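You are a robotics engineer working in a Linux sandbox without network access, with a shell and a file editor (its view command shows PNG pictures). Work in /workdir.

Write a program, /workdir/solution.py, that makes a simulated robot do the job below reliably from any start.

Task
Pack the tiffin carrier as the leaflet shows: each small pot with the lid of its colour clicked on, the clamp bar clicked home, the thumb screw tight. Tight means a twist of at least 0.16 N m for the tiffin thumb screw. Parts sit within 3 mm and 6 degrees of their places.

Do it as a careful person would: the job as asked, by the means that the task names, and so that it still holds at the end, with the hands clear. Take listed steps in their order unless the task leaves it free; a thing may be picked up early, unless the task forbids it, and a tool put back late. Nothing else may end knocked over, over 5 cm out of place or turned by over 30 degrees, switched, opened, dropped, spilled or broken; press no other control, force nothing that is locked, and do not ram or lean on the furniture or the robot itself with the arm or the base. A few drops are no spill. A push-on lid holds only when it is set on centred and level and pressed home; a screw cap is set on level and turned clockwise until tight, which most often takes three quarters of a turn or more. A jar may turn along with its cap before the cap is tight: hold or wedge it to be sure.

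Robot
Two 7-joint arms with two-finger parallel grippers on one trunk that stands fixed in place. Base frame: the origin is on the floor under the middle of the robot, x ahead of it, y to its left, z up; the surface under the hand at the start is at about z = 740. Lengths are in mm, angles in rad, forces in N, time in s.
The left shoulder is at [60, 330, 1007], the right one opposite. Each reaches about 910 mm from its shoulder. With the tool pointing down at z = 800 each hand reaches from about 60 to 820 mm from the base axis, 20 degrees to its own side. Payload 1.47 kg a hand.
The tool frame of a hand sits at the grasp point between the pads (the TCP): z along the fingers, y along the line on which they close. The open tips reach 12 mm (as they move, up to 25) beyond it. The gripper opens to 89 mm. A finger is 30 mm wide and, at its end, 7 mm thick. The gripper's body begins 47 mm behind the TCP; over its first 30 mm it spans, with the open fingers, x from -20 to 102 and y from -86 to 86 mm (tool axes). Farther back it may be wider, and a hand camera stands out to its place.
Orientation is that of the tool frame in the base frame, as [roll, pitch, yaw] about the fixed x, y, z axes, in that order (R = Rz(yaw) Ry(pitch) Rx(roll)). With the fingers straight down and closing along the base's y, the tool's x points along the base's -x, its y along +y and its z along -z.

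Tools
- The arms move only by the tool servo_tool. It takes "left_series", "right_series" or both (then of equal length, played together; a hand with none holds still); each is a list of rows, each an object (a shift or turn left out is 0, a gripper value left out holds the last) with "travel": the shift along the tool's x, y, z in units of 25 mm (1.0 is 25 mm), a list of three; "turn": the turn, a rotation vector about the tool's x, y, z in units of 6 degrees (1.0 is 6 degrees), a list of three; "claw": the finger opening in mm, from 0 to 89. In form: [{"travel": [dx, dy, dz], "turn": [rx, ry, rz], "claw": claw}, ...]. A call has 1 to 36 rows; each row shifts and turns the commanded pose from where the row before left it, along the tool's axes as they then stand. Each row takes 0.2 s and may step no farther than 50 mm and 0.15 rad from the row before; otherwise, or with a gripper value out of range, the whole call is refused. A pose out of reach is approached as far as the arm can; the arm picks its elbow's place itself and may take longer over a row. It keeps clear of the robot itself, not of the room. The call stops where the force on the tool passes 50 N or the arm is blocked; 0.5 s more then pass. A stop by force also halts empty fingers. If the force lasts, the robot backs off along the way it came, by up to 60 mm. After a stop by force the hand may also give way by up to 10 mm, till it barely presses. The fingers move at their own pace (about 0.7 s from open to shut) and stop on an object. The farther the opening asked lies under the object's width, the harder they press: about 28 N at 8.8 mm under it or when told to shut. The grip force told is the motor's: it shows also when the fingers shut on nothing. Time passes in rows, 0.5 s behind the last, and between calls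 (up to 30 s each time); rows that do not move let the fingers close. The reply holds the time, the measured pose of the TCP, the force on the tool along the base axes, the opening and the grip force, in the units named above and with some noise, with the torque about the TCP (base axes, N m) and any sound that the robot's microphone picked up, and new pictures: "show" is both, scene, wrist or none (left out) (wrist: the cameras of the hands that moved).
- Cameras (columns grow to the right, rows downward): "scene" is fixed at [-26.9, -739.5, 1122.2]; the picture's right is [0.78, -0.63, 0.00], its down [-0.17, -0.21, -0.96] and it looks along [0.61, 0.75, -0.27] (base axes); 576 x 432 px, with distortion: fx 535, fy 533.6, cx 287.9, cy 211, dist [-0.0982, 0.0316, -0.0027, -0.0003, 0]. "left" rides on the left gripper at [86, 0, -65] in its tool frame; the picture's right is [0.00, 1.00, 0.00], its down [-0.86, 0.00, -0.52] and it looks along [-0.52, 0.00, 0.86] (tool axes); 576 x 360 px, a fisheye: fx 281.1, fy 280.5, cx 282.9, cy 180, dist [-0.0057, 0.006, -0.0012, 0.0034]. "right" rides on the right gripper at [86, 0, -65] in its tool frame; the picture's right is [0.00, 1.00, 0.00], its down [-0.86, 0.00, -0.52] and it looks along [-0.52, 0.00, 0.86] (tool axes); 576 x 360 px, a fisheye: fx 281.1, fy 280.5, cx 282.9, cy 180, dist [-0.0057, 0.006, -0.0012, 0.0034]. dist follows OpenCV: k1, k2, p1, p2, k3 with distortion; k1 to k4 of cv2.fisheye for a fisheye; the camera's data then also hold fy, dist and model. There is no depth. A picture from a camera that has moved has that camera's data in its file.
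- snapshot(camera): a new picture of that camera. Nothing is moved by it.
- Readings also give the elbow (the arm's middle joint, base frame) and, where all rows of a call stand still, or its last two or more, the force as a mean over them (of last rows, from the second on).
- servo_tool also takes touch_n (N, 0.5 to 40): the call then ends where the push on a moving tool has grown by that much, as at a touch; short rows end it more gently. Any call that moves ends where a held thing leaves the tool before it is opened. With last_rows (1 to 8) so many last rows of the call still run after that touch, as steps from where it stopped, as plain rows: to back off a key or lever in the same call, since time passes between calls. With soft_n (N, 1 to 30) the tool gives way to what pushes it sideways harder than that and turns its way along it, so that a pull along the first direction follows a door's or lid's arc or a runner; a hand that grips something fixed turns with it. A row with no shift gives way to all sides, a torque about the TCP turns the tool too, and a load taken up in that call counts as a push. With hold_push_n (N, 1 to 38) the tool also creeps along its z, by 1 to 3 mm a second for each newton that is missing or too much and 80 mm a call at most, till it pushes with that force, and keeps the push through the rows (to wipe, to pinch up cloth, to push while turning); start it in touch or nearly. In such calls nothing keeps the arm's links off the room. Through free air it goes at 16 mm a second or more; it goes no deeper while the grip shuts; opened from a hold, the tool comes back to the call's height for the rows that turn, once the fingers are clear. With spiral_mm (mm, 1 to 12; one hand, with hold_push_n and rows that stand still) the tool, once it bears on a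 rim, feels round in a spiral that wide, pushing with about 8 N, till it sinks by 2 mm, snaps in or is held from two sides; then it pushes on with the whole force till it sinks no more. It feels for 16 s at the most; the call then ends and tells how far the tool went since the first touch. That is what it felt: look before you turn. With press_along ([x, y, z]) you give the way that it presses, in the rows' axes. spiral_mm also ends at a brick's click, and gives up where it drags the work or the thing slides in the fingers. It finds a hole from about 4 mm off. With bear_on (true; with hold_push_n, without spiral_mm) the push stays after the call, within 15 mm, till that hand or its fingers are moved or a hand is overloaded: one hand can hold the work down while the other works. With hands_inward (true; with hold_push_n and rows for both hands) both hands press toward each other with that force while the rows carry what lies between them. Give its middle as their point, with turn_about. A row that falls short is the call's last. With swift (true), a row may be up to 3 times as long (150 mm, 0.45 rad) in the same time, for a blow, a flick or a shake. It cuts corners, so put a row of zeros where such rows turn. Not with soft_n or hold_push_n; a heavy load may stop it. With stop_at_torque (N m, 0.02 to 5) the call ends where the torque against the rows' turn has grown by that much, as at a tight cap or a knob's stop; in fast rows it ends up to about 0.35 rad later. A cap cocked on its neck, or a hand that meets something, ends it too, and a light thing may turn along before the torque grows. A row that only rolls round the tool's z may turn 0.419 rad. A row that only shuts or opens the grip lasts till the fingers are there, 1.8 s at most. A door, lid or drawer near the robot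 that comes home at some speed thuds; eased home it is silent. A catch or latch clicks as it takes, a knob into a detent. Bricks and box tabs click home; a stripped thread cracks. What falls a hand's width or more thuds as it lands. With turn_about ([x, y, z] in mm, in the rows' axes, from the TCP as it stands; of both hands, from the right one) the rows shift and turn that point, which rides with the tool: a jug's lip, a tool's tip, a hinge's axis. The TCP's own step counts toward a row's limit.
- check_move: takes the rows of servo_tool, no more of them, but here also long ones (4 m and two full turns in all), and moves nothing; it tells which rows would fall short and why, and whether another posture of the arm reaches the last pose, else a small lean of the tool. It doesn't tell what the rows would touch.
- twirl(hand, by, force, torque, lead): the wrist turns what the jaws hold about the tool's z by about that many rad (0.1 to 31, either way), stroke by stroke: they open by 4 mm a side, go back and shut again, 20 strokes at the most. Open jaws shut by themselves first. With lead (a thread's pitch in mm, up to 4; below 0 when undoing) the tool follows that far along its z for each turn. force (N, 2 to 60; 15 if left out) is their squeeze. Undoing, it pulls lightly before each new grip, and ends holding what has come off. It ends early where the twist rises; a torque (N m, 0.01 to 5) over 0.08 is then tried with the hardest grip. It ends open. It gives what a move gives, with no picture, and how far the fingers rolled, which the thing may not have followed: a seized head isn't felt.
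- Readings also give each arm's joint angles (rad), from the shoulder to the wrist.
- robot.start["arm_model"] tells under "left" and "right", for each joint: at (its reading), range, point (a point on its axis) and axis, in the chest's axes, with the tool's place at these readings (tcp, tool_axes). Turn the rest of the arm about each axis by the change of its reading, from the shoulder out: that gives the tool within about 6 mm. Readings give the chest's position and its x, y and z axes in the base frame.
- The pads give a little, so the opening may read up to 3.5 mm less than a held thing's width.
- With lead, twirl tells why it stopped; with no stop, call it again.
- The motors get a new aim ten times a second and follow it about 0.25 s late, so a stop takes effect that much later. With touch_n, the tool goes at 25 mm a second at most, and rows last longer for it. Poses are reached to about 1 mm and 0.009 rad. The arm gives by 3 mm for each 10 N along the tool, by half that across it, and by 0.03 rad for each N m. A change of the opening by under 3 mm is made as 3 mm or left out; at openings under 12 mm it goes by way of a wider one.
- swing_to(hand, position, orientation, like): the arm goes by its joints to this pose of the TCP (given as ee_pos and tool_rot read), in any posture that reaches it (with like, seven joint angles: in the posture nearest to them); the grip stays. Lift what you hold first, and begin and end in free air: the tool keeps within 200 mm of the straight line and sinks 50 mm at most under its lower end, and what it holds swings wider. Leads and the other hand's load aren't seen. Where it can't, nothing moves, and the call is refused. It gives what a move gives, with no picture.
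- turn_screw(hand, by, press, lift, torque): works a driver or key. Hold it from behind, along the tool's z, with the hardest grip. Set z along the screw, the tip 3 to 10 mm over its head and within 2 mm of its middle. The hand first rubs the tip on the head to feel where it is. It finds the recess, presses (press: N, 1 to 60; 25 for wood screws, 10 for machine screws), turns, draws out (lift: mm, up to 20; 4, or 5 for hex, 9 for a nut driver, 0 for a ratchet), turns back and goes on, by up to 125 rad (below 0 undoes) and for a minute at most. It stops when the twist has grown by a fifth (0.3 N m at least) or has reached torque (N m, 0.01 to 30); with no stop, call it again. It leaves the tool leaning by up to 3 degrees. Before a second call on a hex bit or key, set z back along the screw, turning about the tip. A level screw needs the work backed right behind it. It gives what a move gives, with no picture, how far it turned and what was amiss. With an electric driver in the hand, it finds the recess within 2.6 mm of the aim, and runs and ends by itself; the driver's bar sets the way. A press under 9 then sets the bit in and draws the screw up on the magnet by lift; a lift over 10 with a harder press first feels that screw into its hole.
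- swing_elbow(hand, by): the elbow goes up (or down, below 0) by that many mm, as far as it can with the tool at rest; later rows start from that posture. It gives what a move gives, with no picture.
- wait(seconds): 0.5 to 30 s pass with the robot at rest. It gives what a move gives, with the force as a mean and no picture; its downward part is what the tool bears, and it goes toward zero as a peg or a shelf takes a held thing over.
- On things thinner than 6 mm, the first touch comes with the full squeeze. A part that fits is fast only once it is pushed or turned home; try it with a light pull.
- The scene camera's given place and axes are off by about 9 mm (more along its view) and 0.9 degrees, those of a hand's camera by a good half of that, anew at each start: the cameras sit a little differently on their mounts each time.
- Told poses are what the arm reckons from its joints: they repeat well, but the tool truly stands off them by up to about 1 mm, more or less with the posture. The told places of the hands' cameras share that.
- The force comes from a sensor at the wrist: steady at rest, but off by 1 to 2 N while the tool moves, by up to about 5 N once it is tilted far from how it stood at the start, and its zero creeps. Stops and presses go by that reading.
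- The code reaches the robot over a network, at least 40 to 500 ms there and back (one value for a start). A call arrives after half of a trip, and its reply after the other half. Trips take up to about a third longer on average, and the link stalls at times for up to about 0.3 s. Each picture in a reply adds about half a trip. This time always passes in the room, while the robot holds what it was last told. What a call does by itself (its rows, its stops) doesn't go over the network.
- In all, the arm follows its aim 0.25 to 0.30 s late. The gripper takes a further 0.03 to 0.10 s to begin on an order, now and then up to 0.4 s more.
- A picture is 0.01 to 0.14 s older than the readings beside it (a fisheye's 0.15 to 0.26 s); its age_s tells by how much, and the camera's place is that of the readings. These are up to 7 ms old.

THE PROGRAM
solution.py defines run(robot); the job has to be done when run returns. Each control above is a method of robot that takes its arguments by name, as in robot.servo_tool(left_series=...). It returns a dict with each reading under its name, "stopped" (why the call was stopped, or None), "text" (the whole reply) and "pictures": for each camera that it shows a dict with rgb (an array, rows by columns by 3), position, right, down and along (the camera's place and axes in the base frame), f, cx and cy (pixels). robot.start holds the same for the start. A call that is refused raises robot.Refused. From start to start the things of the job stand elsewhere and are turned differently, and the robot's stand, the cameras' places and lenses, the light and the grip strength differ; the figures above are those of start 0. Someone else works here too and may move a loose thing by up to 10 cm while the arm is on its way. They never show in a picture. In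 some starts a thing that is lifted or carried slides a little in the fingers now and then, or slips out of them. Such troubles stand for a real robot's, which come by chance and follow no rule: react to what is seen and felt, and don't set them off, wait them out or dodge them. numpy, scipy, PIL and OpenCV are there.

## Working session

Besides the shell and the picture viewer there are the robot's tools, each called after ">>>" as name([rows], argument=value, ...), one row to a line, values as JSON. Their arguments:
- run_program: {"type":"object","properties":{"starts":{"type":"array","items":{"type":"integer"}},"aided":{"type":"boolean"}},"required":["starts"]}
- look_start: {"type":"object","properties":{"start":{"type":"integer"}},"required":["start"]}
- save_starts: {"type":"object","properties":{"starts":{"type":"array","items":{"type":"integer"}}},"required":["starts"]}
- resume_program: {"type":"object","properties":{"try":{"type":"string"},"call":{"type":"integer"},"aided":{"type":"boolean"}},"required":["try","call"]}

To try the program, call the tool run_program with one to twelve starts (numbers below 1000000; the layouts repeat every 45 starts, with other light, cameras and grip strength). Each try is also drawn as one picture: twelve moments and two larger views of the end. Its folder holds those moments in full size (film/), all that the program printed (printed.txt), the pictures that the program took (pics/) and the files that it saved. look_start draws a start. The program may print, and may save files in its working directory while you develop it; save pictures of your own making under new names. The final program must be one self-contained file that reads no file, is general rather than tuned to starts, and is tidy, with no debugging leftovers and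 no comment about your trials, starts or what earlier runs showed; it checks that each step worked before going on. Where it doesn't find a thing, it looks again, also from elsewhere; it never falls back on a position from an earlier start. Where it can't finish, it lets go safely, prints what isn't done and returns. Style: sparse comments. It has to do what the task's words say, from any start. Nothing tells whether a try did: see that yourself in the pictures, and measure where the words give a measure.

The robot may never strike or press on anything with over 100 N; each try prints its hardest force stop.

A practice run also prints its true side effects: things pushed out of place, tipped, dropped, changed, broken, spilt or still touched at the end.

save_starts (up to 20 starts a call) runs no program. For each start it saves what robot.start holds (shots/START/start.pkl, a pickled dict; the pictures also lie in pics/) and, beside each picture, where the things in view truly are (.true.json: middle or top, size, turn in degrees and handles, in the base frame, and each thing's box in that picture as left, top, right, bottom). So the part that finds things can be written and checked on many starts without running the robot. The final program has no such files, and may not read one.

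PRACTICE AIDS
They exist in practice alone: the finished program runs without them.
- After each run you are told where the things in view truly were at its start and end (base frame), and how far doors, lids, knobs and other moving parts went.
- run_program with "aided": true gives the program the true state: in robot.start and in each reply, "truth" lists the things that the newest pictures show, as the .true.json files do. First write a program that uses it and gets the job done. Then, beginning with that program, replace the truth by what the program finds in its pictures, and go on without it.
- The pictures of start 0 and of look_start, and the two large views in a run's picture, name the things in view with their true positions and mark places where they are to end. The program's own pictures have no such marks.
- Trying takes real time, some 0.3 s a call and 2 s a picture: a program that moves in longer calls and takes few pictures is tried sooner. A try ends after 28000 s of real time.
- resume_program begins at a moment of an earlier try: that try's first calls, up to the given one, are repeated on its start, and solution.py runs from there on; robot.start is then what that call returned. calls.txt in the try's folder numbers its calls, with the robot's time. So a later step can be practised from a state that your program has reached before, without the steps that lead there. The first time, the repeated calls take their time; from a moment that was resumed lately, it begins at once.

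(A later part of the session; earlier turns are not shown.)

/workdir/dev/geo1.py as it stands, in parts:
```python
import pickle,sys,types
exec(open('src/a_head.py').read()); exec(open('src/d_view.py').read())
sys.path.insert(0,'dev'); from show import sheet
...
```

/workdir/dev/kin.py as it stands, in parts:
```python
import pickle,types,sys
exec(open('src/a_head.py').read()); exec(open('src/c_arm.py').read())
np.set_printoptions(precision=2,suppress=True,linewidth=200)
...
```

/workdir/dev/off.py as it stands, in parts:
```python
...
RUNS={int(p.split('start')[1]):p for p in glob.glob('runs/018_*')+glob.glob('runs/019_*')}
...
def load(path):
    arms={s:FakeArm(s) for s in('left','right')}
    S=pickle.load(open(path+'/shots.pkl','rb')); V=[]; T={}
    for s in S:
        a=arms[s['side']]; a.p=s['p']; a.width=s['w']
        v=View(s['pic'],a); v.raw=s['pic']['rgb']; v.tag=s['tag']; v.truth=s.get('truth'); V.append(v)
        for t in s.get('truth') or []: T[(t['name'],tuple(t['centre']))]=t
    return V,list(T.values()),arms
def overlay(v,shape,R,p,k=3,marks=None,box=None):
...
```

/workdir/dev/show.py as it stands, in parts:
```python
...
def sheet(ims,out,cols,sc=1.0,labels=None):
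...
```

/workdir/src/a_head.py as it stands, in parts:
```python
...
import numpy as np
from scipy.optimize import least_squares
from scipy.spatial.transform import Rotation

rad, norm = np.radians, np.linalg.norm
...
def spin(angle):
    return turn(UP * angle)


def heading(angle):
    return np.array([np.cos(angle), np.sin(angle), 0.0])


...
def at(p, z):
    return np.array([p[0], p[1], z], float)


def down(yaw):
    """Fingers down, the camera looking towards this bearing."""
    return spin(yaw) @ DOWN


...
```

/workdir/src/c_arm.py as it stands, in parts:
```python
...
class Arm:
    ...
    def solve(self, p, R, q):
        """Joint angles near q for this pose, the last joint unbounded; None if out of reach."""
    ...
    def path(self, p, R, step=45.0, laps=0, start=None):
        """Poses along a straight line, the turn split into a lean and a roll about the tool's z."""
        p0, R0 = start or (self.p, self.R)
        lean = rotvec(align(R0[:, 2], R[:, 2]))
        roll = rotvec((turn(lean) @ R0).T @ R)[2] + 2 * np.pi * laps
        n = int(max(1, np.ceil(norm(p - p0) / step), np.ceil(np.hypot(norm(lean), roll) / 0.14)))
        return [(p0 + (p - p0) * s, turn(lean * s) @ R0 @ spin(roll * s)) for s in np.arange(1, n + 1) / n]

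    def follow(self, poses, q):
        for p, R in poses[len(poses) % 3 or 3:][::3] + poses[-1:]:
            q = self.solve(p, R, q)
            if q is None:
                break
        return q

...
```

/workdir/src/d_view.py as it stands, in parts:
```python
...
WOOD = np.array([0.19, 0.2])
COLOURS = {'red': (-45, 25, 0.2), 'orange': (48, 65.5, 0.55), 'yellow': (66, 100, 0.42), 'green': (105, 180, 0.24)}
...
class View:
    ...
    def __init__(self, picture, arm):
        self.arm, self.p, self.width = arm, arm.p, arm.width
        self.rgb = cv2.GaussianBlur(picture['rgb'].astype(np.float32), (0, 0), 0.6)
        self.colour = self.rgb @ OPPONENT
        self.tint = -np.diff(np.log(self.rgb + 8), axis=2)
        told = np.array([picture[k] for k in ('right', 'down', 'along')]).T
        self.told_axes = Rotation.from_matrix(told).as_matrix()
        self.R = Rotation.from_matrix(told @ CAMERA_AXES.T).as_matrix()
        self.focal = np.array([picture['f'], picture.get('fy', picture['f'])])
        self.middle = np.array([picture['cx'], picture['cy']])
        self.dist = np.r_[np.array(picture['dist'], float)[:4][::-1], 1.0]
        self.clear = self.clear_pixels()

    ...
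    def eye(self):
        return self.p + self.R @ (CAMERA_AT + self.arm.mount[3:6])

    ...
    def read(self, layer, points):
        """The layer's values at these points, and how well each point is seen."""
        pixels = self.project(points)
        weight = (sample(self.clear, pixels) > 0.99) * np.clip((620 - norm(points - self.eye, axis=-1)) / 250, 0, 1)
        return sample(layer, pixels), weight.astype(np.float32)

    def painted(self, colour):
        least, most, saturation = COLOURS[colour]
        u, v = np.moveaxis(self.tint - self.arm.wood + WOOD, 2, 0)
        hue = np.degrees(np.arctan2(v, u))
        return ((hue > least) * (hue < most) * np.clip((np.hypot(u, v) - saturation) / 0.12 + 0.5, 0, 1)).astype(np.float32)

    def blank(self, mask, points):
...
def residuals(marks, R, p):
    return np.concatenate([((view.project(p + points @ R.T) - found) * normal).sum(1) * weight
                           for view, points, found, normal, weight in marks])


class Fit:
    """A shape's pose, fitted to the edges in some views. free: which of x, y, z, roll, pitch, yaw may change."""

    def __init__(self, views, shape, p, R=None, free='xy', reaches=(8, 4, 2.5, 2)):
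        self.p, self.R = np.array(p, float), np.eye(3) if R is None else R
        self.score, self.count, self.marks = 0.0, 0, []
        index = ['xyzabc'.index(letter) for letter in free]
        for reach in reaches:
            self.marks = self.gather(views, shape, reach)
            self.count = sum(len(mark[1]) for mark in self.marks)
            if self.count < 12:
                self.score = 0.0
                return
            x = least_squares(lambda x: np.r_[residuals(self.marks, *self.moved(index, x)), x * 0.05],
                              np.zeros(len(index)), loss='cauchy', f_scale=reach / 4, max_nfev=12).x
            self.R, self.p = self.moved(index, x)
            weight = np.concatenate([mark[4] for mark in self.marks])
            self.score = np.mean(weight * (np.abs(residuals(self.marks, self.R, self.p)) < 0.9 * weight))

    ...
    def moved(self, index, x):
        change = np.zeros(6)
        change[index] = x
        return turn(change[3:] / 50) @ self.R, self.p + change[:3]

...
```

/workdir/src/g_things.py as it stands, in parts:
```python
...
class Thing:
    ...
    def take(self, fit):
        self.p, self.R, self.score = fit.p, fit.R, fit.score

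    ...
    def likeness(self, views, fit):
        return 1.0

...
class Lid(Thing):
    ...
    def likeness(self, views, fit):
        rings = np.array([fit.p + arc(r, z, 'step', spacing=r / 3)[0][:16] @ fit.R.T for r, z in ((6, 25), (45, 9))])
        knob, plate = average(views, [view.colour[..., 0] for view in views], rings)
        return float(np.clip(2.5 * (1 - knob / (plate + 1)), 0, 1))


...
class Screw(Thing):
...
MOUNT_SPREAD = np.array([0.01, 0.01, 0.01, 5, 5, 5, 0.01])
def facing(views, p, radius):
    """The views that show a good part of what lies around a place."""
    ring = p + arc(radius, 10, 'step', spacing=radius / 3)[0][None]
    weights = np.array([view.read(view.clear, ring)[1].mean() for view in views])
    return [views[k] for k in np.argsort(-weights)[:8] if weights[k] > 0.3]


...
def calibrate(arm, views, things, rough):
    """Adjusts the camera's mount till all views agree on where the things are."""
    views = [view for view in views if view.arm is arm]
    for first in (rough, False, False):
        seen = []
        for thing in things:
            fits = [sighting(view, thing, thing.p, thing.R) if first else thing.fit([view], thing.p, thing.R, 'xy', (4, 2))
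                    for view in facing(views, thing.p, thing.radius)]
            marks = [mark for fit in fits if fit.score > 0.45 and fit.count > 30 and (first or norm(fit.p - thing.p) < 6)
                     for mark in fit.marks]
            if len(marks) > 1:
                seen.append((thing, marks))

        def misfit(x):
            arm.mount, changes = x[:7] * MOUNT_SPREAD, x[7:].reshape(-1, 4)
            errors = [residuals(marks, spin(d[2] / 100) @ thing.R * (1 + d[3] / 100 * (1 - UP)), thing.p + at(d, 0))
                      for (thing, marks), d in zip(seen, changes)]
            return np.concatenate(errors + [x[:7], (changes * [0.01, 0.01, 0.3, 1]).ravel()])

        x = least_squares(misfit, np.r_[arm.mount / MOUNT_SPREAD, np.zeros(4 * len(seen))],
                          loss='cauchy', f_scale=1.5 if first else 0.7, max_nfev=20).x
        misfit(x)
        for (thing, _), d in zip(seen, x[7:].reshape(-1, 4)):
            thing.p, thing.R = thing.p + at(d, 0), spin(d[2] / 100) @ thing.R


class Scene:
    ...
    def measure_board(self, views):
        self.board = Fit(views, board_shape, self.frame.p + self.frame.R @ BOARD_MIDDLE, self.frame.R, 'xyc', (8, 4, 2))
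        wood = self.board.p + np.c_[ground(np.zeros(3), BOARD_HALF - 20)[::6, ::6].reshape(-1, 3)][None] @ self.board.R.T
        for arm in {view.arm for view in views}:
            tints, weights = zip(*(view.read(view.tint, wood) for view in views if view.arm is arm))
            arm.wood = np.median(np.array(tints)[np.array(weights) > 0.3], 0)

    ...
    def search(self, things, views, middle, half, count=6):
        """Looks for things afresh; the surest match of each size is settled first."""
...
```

```bash
cd /workdir && python3 - <<'EOF'
s=open('src/d_view.py').read()
s=s.replace('''class Fit:
''','''def adjust(misfit, x, scale, stiffness):
    """One robust least-squares step from x, each unknown drawn to zero by its stiffness."""
    error = misfit(x)
    J = np.stack([(misfit(x + 0.05 * nudge) - error) / 0.05 for nudge in np.eye(len(x))], 1)
    step = np.zeros(len(x))
    for _ in range(12):
        weighted = J.T / (1 + ((error + J @ step) / scale) ** 2)
        step = -np.linalg.solve(weighted @ J + stiffness * np.eye(len(x)), weighted @ error + stiffness * x)
    return x + step


class Fit:
''')
s=s.replace('''            x = least_squares(lambda x: np.r_[residuals(self.marks, *self.moved(index, x)), x * 0.05],
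                              np.zeros(len(index)), loss='cauchy', f_scale=reach / 4, max_nfev=12).x
''','''            x = adjust(lambda x: residuals(self.marks, *self.moved(index, x)), np.zeros(len(index)), reach / 4, 0.02)
''')
s=s.replace('''        least, most, saturation = COLOURS[colour]
        u, v = np.moveaxis(self.tint - self.arm.wood + WOOD, 2, 0)
        hue = np.degrees(np.arctan2(v, u))
        return ((hue > least) * (hue < most) * np.clip((np.hypot(u, v) - saturation) / 0.12 + 0.5, 0, 1)).astype(np.float32)
''','''        if colour not in self.paints:
            least, most, saturation = COLOURS[colour]
            u, v = np.moveaxis(self.tint - self.arm.wood + WOOD, 2, 0)
            hue = np.degrees(np.arctan2(v, u))
            share = (hue > least) * (hue < most) * np.clip((np.hypot(u, v) - saturation) / 0.12 + 0.5, 0, 1)
            self.paints[colour] = share.astype(np.float32)
        return self.paints[colour]
''')
s=s.replace('''        self.tint = -np.diff(np.log(self.rgb + 8), axis=2)
''','''        self.tint, self.paints = -np.diff(np.log(self.rgb + 8), axis=2), {}
''')
open('src/d_view.py','w').write(s)
s=open('src/g_things.py').read()
old=s[s.index("            return np.concatenate(errors + [x[:7]"):s.index("        for (thing, _), d in zip(seen, x[7:]")]
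s=s.replace(old,'''            return np.concatenate(errors)

        if not seen:
            return
        x = np.r_[arm.mount / MOUNT_SPREAD, np.zeros(4 * len(seen))]
        for scale in (4, 1.5) if first else (0.7,):
            x = adjust(misfit, x, scale, np.r_[np.ones(7), np.tile([1e-3, 1e-3, 0.1, 1], len(seen))])
        arm.mount = x[:7] * MOUNT_SPREAD
''')
open('src/g_things.py','w').write(s)
s=open('src/a_head.py').read()
s=s.replace('from scipy.optimize import least_squares\n','')
open('src/a_head.py','w').write(s)
EOF
export OMP_NUM_THREADS=1 OPENBLAS_NUM_THREADS=1 && (python3 dev/det3.py "[0,3,4,6,7,8,10]" > /tmp/a.txt 2>&1 & python3 dev/det3.py "[2,12,13,14,15,18,19]" > /tmp/b.txt 2>&1; wait; cat /tmp/a.txt /tmp/b.txt)
```

```text
0 board [-49.91  -0.42   0.  ] 0.69 [ 1.71  0.41 15.75  1.28]
   left [-0.41  0.43 -0.17 -5.31  2.2  -4.35 -0.08] [-0.47  0.34 -0.16 -4.55  2.65 -4.75 -0.01] [0.24 0.35]
   right [ 0.04  0.23 -0.21 -1.11 -0.61  5.65 -0.41] [ 0.03  0.15 -0.2  -0.79 -0.31  5.05 -0.14] [0.25 0.37]
   ! thumb screw [-0.1 -0.3 -0.2] yaw 0.0 tilt 90/90 sc 0.48 
3 board [-50.04  -0.23   0.  ] 0.73 [ 1.35  0.37 13.28  0.86]
   left [ 0.58  0.31  0.02 -6.8  -2.62  5.57 -0.23] [ 0.53  0.33  0.01 -6.37 -2.85  4.98 -0.05] [0.22 0.26]
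   right [-0.27  0.97 -0.58 -4.62  3.72  5.56 -0.38] [-0.34  0.95 -0.57 -3.94  3.78  5.01 -0.17] [0.19 0.21]
   ! second laddoo [-3.2 -4.9 -2. ] yaw 0.0 tilt 0/45 sc 0.88 
4 board [-49.45   0.3    0.  ] 0.69 [ 1.2   0.36 12.48  1.28]
   left [-0.65  0.18 -0.71 -0.11  2.09 -3.13 -0.47] [-0.66  0.2  -0.66  0.46  1.92 -3.97 -0.27] [0.25 0.31]
   right [-0.06  0.48  0.27 -2.63  0.74  0.84 -0.65] [-0.07  0.37  0.26 -2.15  1.22  0.14 -0.3 ] [0.25 0.34]
6 board [-49.7    0.07   0.  ] 0.72 [ 1.34  0.37 12.24  1.04]
   left [-0.07  0.23 -0.12  7.92  4.   -4.89 -0.07] [-0.05  0.18 -0.12  8.43  4.27 -5.7   0.09] [0.25 0.39]
   right [-0.23  0.03 -0.   -3.48 -2.36  9.09 -0.32] [-0.25  0.05 -0.03 -3.09 -2.59  8.64 -0.16] [0.21 0.37]
   ! thumb screw [ -2.6 -10.1  -3.5] yaw 0.0 tilt 66/90 sc 0.82 
7 board [-49.72   0.28   0.  ] 0.78 [ 1.28  0.34 11.79  1.16]
   left [ 0.1   1.07 -0.36 -4.94 -1.7   2.23 -0.31] [ 0.11  1.09 -0.34 -4.67 -1.8   1.89 -0.21] [0.25 0.31]
   right [ 0.15 -0.13  0.26  0.5   1.33 -4.85 -0.12] [ 0.13 -0.18  0.23  0.86  1.54 -5.31  0.03] [0.31 0.38]
   ! thumb screw [ 0.2 -0.1 -0.2] yaw 0.0 tilt 90/90 sc 0.53 
8 board [-50.44  -0.25   0.  ] 0.72 [ 1.39  0.37 11.4   1.31]
   left [ 0.23  0.27 -0.31 -2.4   0.32  4.4  -0.15] [ 0.26  0.25 -0.31 -2.16  0.41  3.47  0.1 ] [0.26 0.31]
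   right [-0.12  0.05  0.02  3.84  0.31 -3.05 -0.78] [-0.09  0.01  0.03  3.81  0.43 -3.48 -0.61] [0.16 0.25]
   ! thumb screw [-0.3 -1.2 -0.2] yaw 0.0 tilt 90/90 sc 0.54 
10 board [-50.08  -0.45   0.  ] 0.79 [ 1.31  0.35 12.41  0.99]
   left [-0.04 -0.18 -0.16 -6.42  2.41  8.21 -0.01] [-0.09 -0.22 -0.13 -5.95  2.54  8.02 -0.  ] [0.24 0.33]
   right [-0.1  -0.07 -0.27  0.43  2.53 -4.74 -0.78] [-0.13 -0.12 -0.28  1.42  2.7  -6.08 -0.26] [0.26 0.37]
2 board [-49.8    0.36   0.  ] 0.77 [ 1.48  0.4  14.08  1.33]
   left [-0.16  0.39 -0.29  3.99  0.17 -4.65 -0.76] [-0.24  0.44 -0.25  5.15 -0.23 -5.38 -0.32] [0.24 0.27]
   right [ 0.36  0.32 -0.05 -0.91  2.16 -2.25 -0.55] [ 0.29  0.27 -0.05 -0.05  2.43 -3.21 -0.24] [0.21 0.24]
12 board [-50.13   0.04   0.  ] 0.70 [ 1.44  0.36 12.66  1.07]
   left [ 0.16  0.67 -0.15  0.09  0.44 -1.69 -0.19] [ 0.19  0.67 -0.21  0.14  0.35 -2.37  0.02] [0.21 0.28]
   right [-0.05  0.09  0.75  2.09 -3.78 -6.63 -0.45] [-0.14  0.12  0.7   3.39 -3.91 -7.65 -0.15] [0.31 0.37]
   ! pickle pot [-1.1 -1.9  0. ] yaw 0.0 tilt 0/0 sc 0.78 
13 board [-50.2   -0.08   0.  ] 0.64 [ 1.19  0.35 12.09  0.95]
   left [-0.49 -0.35  0.27 -2.75 -1.31  0.95 -0.  ] [-0.52 -0.39  0.29 -2.57 -1.14  1.14 -0.06] [0.24 0.3 ]
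   right [-0.08  0.12 -0.24 -4.42  5.22  1.81 -0.89] [-0.11  0.08 -0.3  -3.21  5.45  1.13 -0.41] [0.24 0.31]
   ! first laddoo [-1.  -1.6  2.4] yaw 0.0 tilt 0/0 sc 0.84 
   ! thumb screw [ -8.3 -23.1  -0.2] yaw 0.0 tilt 90/90 sc 0.64 
14 board [-50.    0.4   0. ] 0.73 [ 1.24  0.34 11.98  0.99]
   left [-0.32 -0.14 -0.62 -4.53 -5.16  9.86 -0.16] [-0.34 -0.13 -0.65 -4.31 -5.25  9.56 -0.09] [0.32 0.35]
   right [-0.09  0.27 -0.2  -6.91 -2.99 10.43 -0.41] [-0.2   0.31 -0.24 -5.8  -3.16  9.53 -0.1 ] [0.26 0.33]
15 board [-49.95   0.73   0.  ] 0.73 [ 1.37  0.33 11.82  1.29]
   left [ 0.05  0.29  0.22 -6.93  2.18  6.28  0.14] [-0.1   0.24  0.27 -6.26  2.45  6.84 -0.03] [0.22 0.29]
   right [-0.48  0.15  0.4  -0.06 -2.1   7.33 -0.3 ] [-0.55  0.16  0.38  0.83 -2.12  6.32 -0.02] [0.26 0.31]
   ! divided tin [-1.2  2.1  0.5] yaw 0.9 tilt 0/0 sc 0.90 
18 board [-50.05   0.13   0.  ] 0.74 [ 1.21  0.35 12.77  1.  ]
   left [-0.12  0.08 -0.2  -0.3   3.62 -0.88 -0.05] [-0.08  0.09 -0.27 -0.51  3.56 -1.43  0.07] [0.22 0.3 ]
   right [-0.32  0.11  0.13 -6.45 -4.08  2.65 -0.62] [-0.34  0.07  0.15 -5.77 -3.93  1.38 -0.19] [0.21 0.3 ]
19 board [-49.72   0.38   0.  ] 0.78 [ 1.29  0.35 12.34  1.09]
   left [ 0.37  0.16  0.01  0.36 -0.24 -0.24 -0.06] [ 0.32  0.11  0.03  0.67  0.01 -0.23 -0.06] [0.26 0.35]
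   right [ 0.33  0.42  0.02 -4.19 -0.25 -0.25 -0.49] [ 0.31  0.38  0.01 -3.31 -0.05 -1.36 -0.08] [0.25 0.35]
   ! first laddoo [-6.1 -6.  -1. ] yaw 0.0 tilt 0/36 sc 0.93 
```

```bash
cd /workdir && cat > dev/det5.py <<'EOF'
__name__='x'
exec(open('dev/det3.py').read())
import collections
for st in eval(sys.argv[1]):
    V,T,arms=load(RUNS[st]); S=Scene(); cal=pickle.load(open(f'dev/cal_{st}.pkl','rb'))
    for k,a in arms.items(): a.mount,a.wood=cal[k]
    F=at([t for t in T if t['name']=='tiffin frame'][0]['centre'],752)
    S.frame.take(S.frame.fit(V,F,spin(rad(-90)))); S.measure_board(V)
    S.search(S.loose,V,S.board.p,(260,560))
    out=[]
    for t in S.loose:
        same=[x for x in S.loose if type(x)==type(t) and x.colour==t.colour and not isinstance(t,Tin)]+[t]
        wrong=[f.score for f,x in S.offers if x is t and all(norm((f.p-y.p)[:2])>25 for y in same)]
        out.append('%s %.2f/%.2f'%(t.name[:3]+type(t).__name__[0],t.score,max(wrong+[0])))
    cr=[]
    for t in (S.tins[0],S.tins[3]):
        vs=facing(V,t.p,59); t.likeness(vs,t); c=t.cross; one=[]
        for v in vs: t.likeness([v],t); one.append(t.cross)
        cr.append('%.3f %s'%(c,np.round(one,2)))
    print(st,' '.join(out)); print('    ',*cr)
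EOF
export OMP_NUM_THREADS=1 OPENBLAS_NUM_THREADS=1 && (python3 dev/det5.py "[0,3,4,6,7,8,10]" > /tmp/a.txt 2>&1 & python3 dev/det5.py "[2,12,13,14,15,18,19]" > /tmp/b.txt 2>&1; wait; cat /tmp/a.txt /tmp/b.txt)
```

```text
0 ricT 0.86/0.16 dalT 0.97/0.24 eggT 1.00/0.00 divT 0.95/0.06 lidL 1.00/0.00 picP 0.75/0.37 chuP 0.62/0.44 picC 0.85/0.45 chuC 0.87/0.38 firL 0.88/0.26 secL 0.84/0.26 thuS 0.49/0.33 claB 0.84/0.32
     0.004 [ 0.01  0.01 -0.   -0.01  0.01 -0.01  0.01  0.02] 0.315 [0.29 0.32 0.28 0.28 0.25 0.31 0.   0.52]
3 ricT 0.87/0.14 dalT 0.94/0.20 eggT 1.00/0.00 divT 0.96/0.04 lidL 0.93/0.00 picP 0.72/0.36 chuP 0.68/0.53 picC 0.82/0.49 chuC 0.86/0.51 firL 0.95/0.39 secL 0.88/0.39 thuS 0.68/0.24 claB 0.77/0.39
     0.003 [ 0.    0.    0.01  0.    0.01 -0.02  0.1 ] 0.301 [ 0.27  0.41  0.22  0.18  0.42  0.21 -0.18  0.16]
4 ricT 0.75/0.24 dalT 0.95/0.17 eggT 0.65/0.00 divT 0.91/0.11 lidL 0.91/0.00 picP 0.62/0.33 chuP 0.62/0.56 picC 0.87/0.34 chuC 0.93/0.39 firL 0.99/0.23 secL 0.95/0.23 thuS 0.63/0.24 claB 0.86/0.23
     0.007 [ 0.02  0.01 -0.    0.    0.    0.02 -0.01  0.  ] 0.267 [0.19 0.21 0.23 0.33 0.46 0.11 0.17 0.31]
6 ricT 0.89/0.10 dalT 0.98/0.26 eggT 1.00/0.00 divT 0.97/0.03 lidL 0.96/0.06 picP 0.74/0.31 chuP 0.69/0.42 picC 0.82/0.40 chuC 0.87/0.39 firL 0.97/0.31 secL 0.95/0.31 thuS 0.83/0.35 claB 0.87/0.33
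     0.002 [ 0.01 -0.01  0.   -0.    0.    0.12 -0.01  0.  ] 0.294 [0.26 0.31 0.45 0.2  0.25 0.18 0.26 0.23]
7 ricT 0.91/0.10 dalT 0.97/0.25 eggT 0.99/0.00 divT 0.96/0.01 lidL 1.00/0.08 picP 0.64/0.34 chuP 0.62/0.47 picC 0.81/0.32 chuC 0.94/0.34 firL 1.00/0.28 secL 0.97/0.28 thuS 0.52/0.33 claB 0.79/0.52
     0.001 [-0.02  0.01 -0.01  0.02  0.02 -0.02  0.02  0.01] 0.273 [0.2  0.28 0.34 0.2  0.53 0.19 0.13 0.35]
8 ricT 0.89/0.08 dalT 0.97/0.21 eggT 0.81/0.00 divT 0.89/0.26 lidL 0.97/0.09 picP 0.56/0.40 chuP 0.62/0.35 picC 0.70/0.35 chuC 0.80/0.31 firL 0.88/0.26 secL 0.83/0.26 thuS 0.55/0.37 claB 0.80/0.26
     0.003 [ 0.    0.   -0.01 -0.    0.12  0.02  0.01  0.18] 0.187 [0.13 0.32 0.34 0.18 0.18 0.16 0.18 0.37]
10 ricT 0.83/0.13 dalT 1.00/0.14 eggT 0.90/0.00 divT 0.94/0.05 lidL 0.90/0.20 picP 0.76/0.36 chuP 0.68/0.52 picC 0.83/0.44 chuC 0.92/0.30 firL 0.93/0.31 secL 0.93/0.31 thuS 0.84/0.27 claB 0.85/0.41
     0.003 [ 0.    0.01 -0.   -0.01 -0.01  0.01  0.27  0.03] 0.242 [0.18 0.2  0.36 0.27 0.35 0.14 0.12 0.2 ]
2 ricT 0.87/0.12 dalT 0.97/0.20 eggT 0.97/0.00 divT 0.92/0.02 lidL 0.92/0.07 picP 0.67/0.35 chuP 0.62/0.35 picC 0.80/0.34 chuC 0.90/0.45 firL 0.93/0.34 secL 0.92/0.34 thuS 0.73/0.50 claB 0.78/0.37
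     0.001 [ 0.01  0.01 -0.01 -0.    0.02 -0.32 -0.01 -0.55] 0.267 [0.18 0.31 0.45 0.23 0.24 0.32 0.16 0.18]
12 ricT 0.95/0.33 dalT 1.00/0.19 eggT 1.00/0.00 divT 0.98/0.02 lidL 0.99/0.00 picP 0.79/0.34 chuP 0.69/0.45 picC 0.76/0.51 chuC 0.95/0.35 firL 0.96/0.26 secL 0.95/0.26 thuS 0.67/0.29 claB 0.86/0.30
     0.001 [ 0.01  0.    0.   -0.    0.   -0.07  0.01  0.1 ] 0.281 [0.26 0.34 0.27 0.5  0.16 0.13 0.16 0.33]
13 ricT 0.80/0.10 dalT 0.99/0.10 eggT 0.93/0.00 divT 0.86/0.00 lidL 0.86/0.25 picP 0.81/0.51 chuP 0.63/0.35 picC 0.85/0.43 chuC 0.70/0.42 firL 0.84/0.52 secL 0.80/0.52 thuS 0.64/0.36 claB 0.77/0.35
     0.000 [ 0.01  0.01 -0.    0.    0.   -0.01  0.   -0.  ] 0.271 [0.27 0.17 0.19 0.47 0.45 0.34 0.15 0.29]
14 ricT 0.92/0.09 dalT 0.98/0.19 eggT 0.93/0.00 divT 0.97/0.44 lidL 0.92/0.35 picP 0.63/0.41 chuP 0.85/0.45 picC 0.92/0.38 chuC 0.89/0.44 firL 0.96/0.24 secL 0.91/0.24 thuS 0.71/0.24 claB 0.85/0.39
     -0.000 [ 0.01 -0.01  0.01 -0.   -0.02  0.01  0.02 -0.  ] 0.248 [0.28 1.21 1.84 0.21 0.28 1.72 1.21 0.19]
15 ricT 0.89/0.11 dalT 0.97/0.20 eggT 1.00/0.00 divT 0.91/0.66 lidL 0.92/0.00 picP 0.80/0.37 chuP 0.72/0.42 picC 0.83/0.48 chuC 0.89/0.38 firL 0.94/0.45 secL 0.80/0.45 thuS 0.88/0.29 claB 0.83/0.33
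     0.000 [ 0.01  0.01 -0.01 -0.01 -0.02 -0.01 -0.    0.01] 0.197 [0.23 0.37 0.31 0.09 0.19 0.11 0.19 0.33]
18 ricT 0.89/0.18 dalT 0.96/0.18 eggT 1.00/0.00 divT 0.95/0.05 lidL 0.93/0.00 picP 0.68/0.38 chuP 0.76/0.52 picC 0.91/0.31 chuC 0.91/0.51 firL 1.00/0.25 secL 1.00/0.25 thuS 0.65/0.26 claB 0.89/0.43
     0.003 [ 0.    0.01 -0.01 -0.    0.    0.01 -0.02  0.02] 0.238 [0.28 0.25 0.2  0.39 0.16 0.15 0.29 0.18]
19 ricT 0.82/0.17 dalT 0.98/0.10 eggT 0.98/0.00 divT 0.89/0.05 lidL 0.91/0.00 picP 0.66/0.32 chuP 0.67/0.43 picC 0.80/0.37 chuC 0.89/0.31 firL 0.93/0.38 secL 0.90/0.38 thuS 0.66/0.32 claB 0.85/0.39
     0.004 [ 0.01  0.01  0.   -0.    0.01 -0.05  0.    0.  ] 0.225 [0.13 0.32 0.28 0.29 0.2  0.08 0.17 0.1 ]
```

```bash
cd /workdir && cat > dev/det6.py <<'EOF'
__name__='x'
exec(open('dev/det3.py').read())
ims=[];lab=[]
for st in (0,4,8,7):
    V,T,arms=load(RUNS[st]); S=Scene(); cal=pickle.load(open(f'dev/cal_{st}.pkl','rb'))
    for k,a in arms.items(): a.mount,a.wood=cal[k]
    for t in S.pots:
        c=at([x for x in T if x['name']==t.name][0]['centre'],752)
        vs=sorted(facing(V,c,17),key=lambda v:norm(v.eye-c)); f=t.fit(vs,c)
        for v in vs[:3]:
            g=t.fit([v],f.p); ims.append(overlay(v,pot_shape,g.R,g.p,k=6,box=300)); lab.append('%d %.2f'%(st,g.score))
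sheet(ims,'dev/a.png',6,1,lab)
EOF
python3 dev/det6.py
```

```text
(no output)
```

View /workdir/dev/a.png

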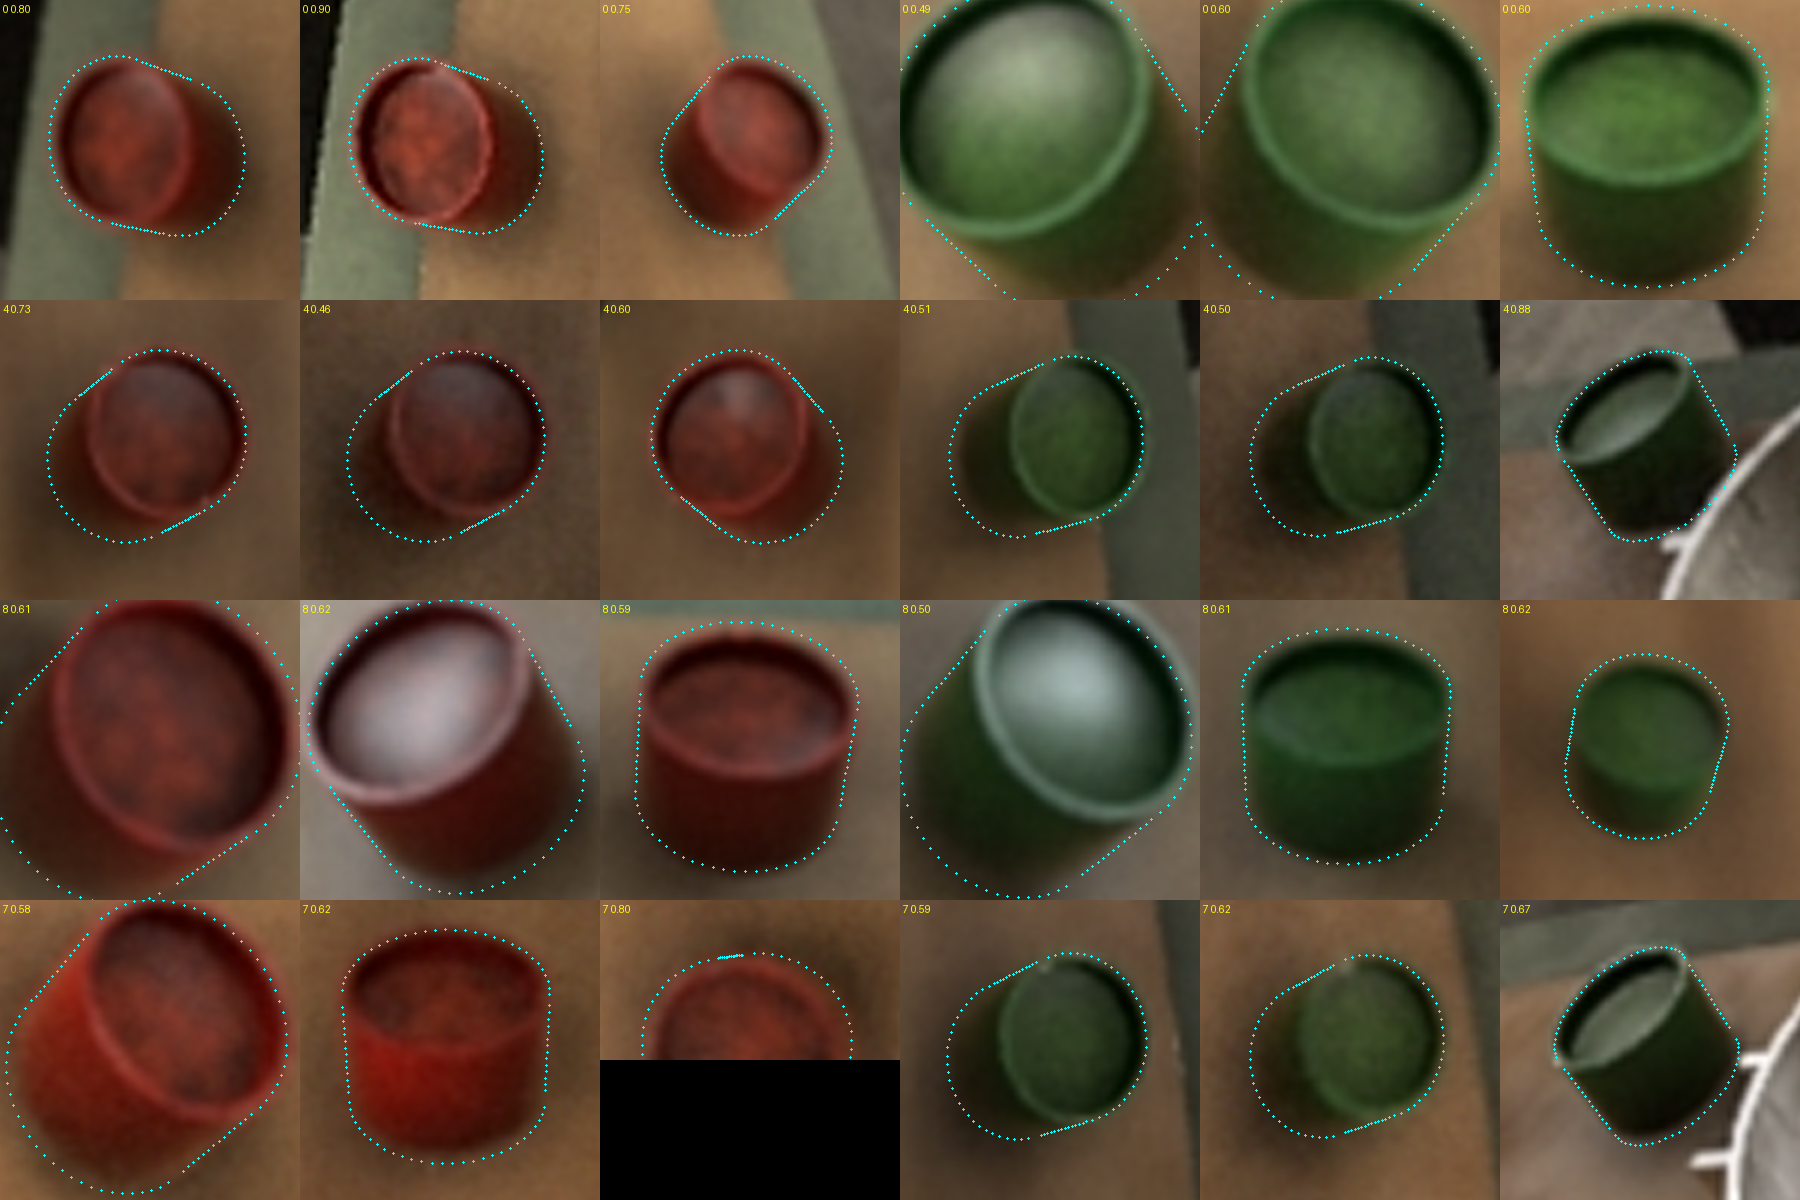

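```bash
cd /workdir && cat > dev/reach.py <<'EOF'
exec(open('dev/off.py').read())
class FR: pass
r=FR(); r.start=pickle.load(open('shots/0/start.pkl','rb'))
a=Arm(r,'right',dict(r.start))
print(a.limits, a.shoulder, a.q)
for z in (770,800,850,900,930,960,1000,1030,1060):
    out=[]
    for az in (0,35):
        q=a.q; best=0
        q=a.follow(a.path(at(a.shoulder+450*heading(rad(az)),z),down(rad(180+az)),laps=0),q)
        for d in range(460,800,4):
            q=a.solve(at(a.shoulder+d*heading(rad(az)),z),down(rad(180+az)),q)
            if q is None: break
            best=d
        out.append(best)
    print(z,out)
EOF
python3 dev/reach.py; sed -n 1,12p runs/013_start1/printed.txt | cut -c1-420; grep -ho "stopped[^]]*" runs/0*/printed.txt | sort | uniq -c | sort -rn | head; cat runs/015_start1/printed.txt | cut -c1-500 | head -40
```

```text
[[-3.05  3.05]
 [-2.02  2.06]
 [-3.05  3.05]
 [-0.05  3.16]
 [-3.05  3.05]
 [-1.66  3.11]
 [-3.05  3.05]] [  59.9 -329.9 1007. ] [ 1.07 -0.45 -0.39  2.   -0.17  1.55 -2.42]
770 [724, 724]
800 [720, 720]
850 [716, 716]
900 [708, 708]
930 [700, 700]
960 [692, 692]
1000 [676, 676]
1030 [664, 664]
1060 [648, 648]
   TRUE tiffin clamp bar [451.0, 91.0, 957.0] -90.0 0 [949.0, 965.0]
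bar [451.4   90.69 949.  ] rot [  0.     0.   -90.18] sc 0.80 n 251
   TRUE tiffin thumb screw [275.0, -254.0, 767.0] 26.0 90 [750.0, 784.0]
[ 280.49 -264.45  767.  ] rot [90.   26.   26.72] sc 0.58 n 188 -63.28061683317345
down p [ 284.2 -271.   784.6] yaw -243.1 F [ 0.6 -0.2 -0.4] T [0.03 0.1  0.01] w 50.5 gf 0.0  []
grip p [ 284.6 -270.9  783.7] yaw -243.2 F [ 0.7 -0.5 -0.3] T [0.06 0.1  0.01] w 29.7 gf 28.3  []
up p [ 282.4 -271.9 1060. ] yaw -243.2 F [ 0.5 -0.5 -0.9] T [0.07 0.08 0.01] w 29.7 gf 28.2  []
up [ 278.63 -264.12 1042.11] rot [90.56 24.25 26.96] sc 0.96 n 73 [-8.82  0.19 17.78] [-7.64  0.75 16.69] [1.   0.   0.01]
   TRUE tiffin thumb screw [274.0, -255.0, 1043.0] 27.0 90 [1026.0, 1060.0]
[ 1.1  -0.26 -0.44  2.01 -0.11  1.36 -1.18] [  67.1 -366.  1302. ]
level p [ 456.    73.1 1037.4] yaw -73.0 F [ 1.1 -1.2 -0.2] T [-0.07 -0.02  0.15] w 29.7 gf 27.4  []
[ 1.    0.41 -0.75  2.02  1.77  1.76 -2.31] [ 171.9 -222.  1260.8]
      7 stopped', 'text', 'clock', 'chest position', 'chest axes', 'fingers rolled', 'strokes', 'truth', 'pictures'
      3 stopped in row 18 (left hand): the force on the tool changed by as muc [
      3 stopped in row 11 (right hand): the force on the tool changed by as much as was asked; the commanded pose now lies on the row's line, as far along as the tool got
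      2 stopped in row 16 (right hand): the force on the tool changed by as mu [
      1 stopped: the twist at the wrist rose to the torque asked for'
      1 stopped', 'text', 'taken', 'truth', 'pictures'
      1 stopped', 'text', 'clock', 'left_ee_pos', 'left_tool_rot', 'left_ft_force', 'left_mean force', 'left_torque', 'left_width', 'left_grasp_force', 'left_joint angles', 'left_elbow', 'right_ee_pos', 'right_tool_rot', 'right_ft_force', 'right_mean force', 'right_torque', 'right_width', 'right_grasp_force', 'right_joint angles', 'right_elbow', "right joints allow a turn about the tool's z of", 'chest position', 'chest axes', 'truth', 'pictures'
      1 stopped in row 9 (right hand): the force on the tool changed by as muc [
      1 stopped in row 8 (right hand): the force on the tool changed by as muc [
      1 stopped in row 7 (right hand): the force on the tool changed by as muc [
twirl p [450.8  90.5 995.9] yaw 63.6 F [ 0.4 -0.9 -0.5] T [0.13 0.05 0.02] w 44.0 gf 0.1  ['fingers rolled: 17.802', 'strokes: 7']
clock: 811.9
left_ee_pos: [329.9, 400.1, 1049.4]
left_tool_rot: [3.136, 0.0, 0.0]
left_ft_force: [-1.0, 0.7, 0.0]
left_mean force: [-1.05, 0.53, -0.03]
left_torque: [-0.09, -0.14, 0.01]
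left_width: 88.8
left_grasp_force: 0.1
left_joint angles: [0.072, -0.716, -0.23, 2.396, -0.147, 1.45, -0.086]
left_elbow: [-91.9, 353.0, 1261.9]
right_ee_pos: [450.8, 90.5, 995.9]
right_tool_rot: [3.135, 0.021, -2.032]
right_ft_force: [0.4, -0.9, -0.5]
right_mean force: [0.25, -0.78, -0.6]
right_torque: [0.13, 0.05, 0.02]
right_width: 44.0
right_grasp_force: 0.1
right_joint angles: [0.838, 0.326, -0.026, 1.541, 0.021, 1.257, 2.84]
right_elbow: [157.2, -223.9, 1268.1]
chest position: [-0.0, -0.1, 1007.0]
chest axes: [[1.0, 0.0, 0.0], [0.0, 1.0, 0.0], [0.0, 0.0, 1.0]]
fingers rolled: 17.802
strokes: 7 None
   TRUE tiffin thumb screw [451.0, 91.0, 964.0] -12.0 0 [945.0, 984.0]
   TRUE tiffin frame [451.0, 91.0, 856.0] -90.0 0 [752.0, 961.0]
   TRUE tiffin lid [452.0, 93.0, 931.0] 86.0 0 [918.0, 944.0]
   TRUE tiffin clamp bar [451.0, 91.0, 957.0] -90.0 0 [949.0, 965.0]
```

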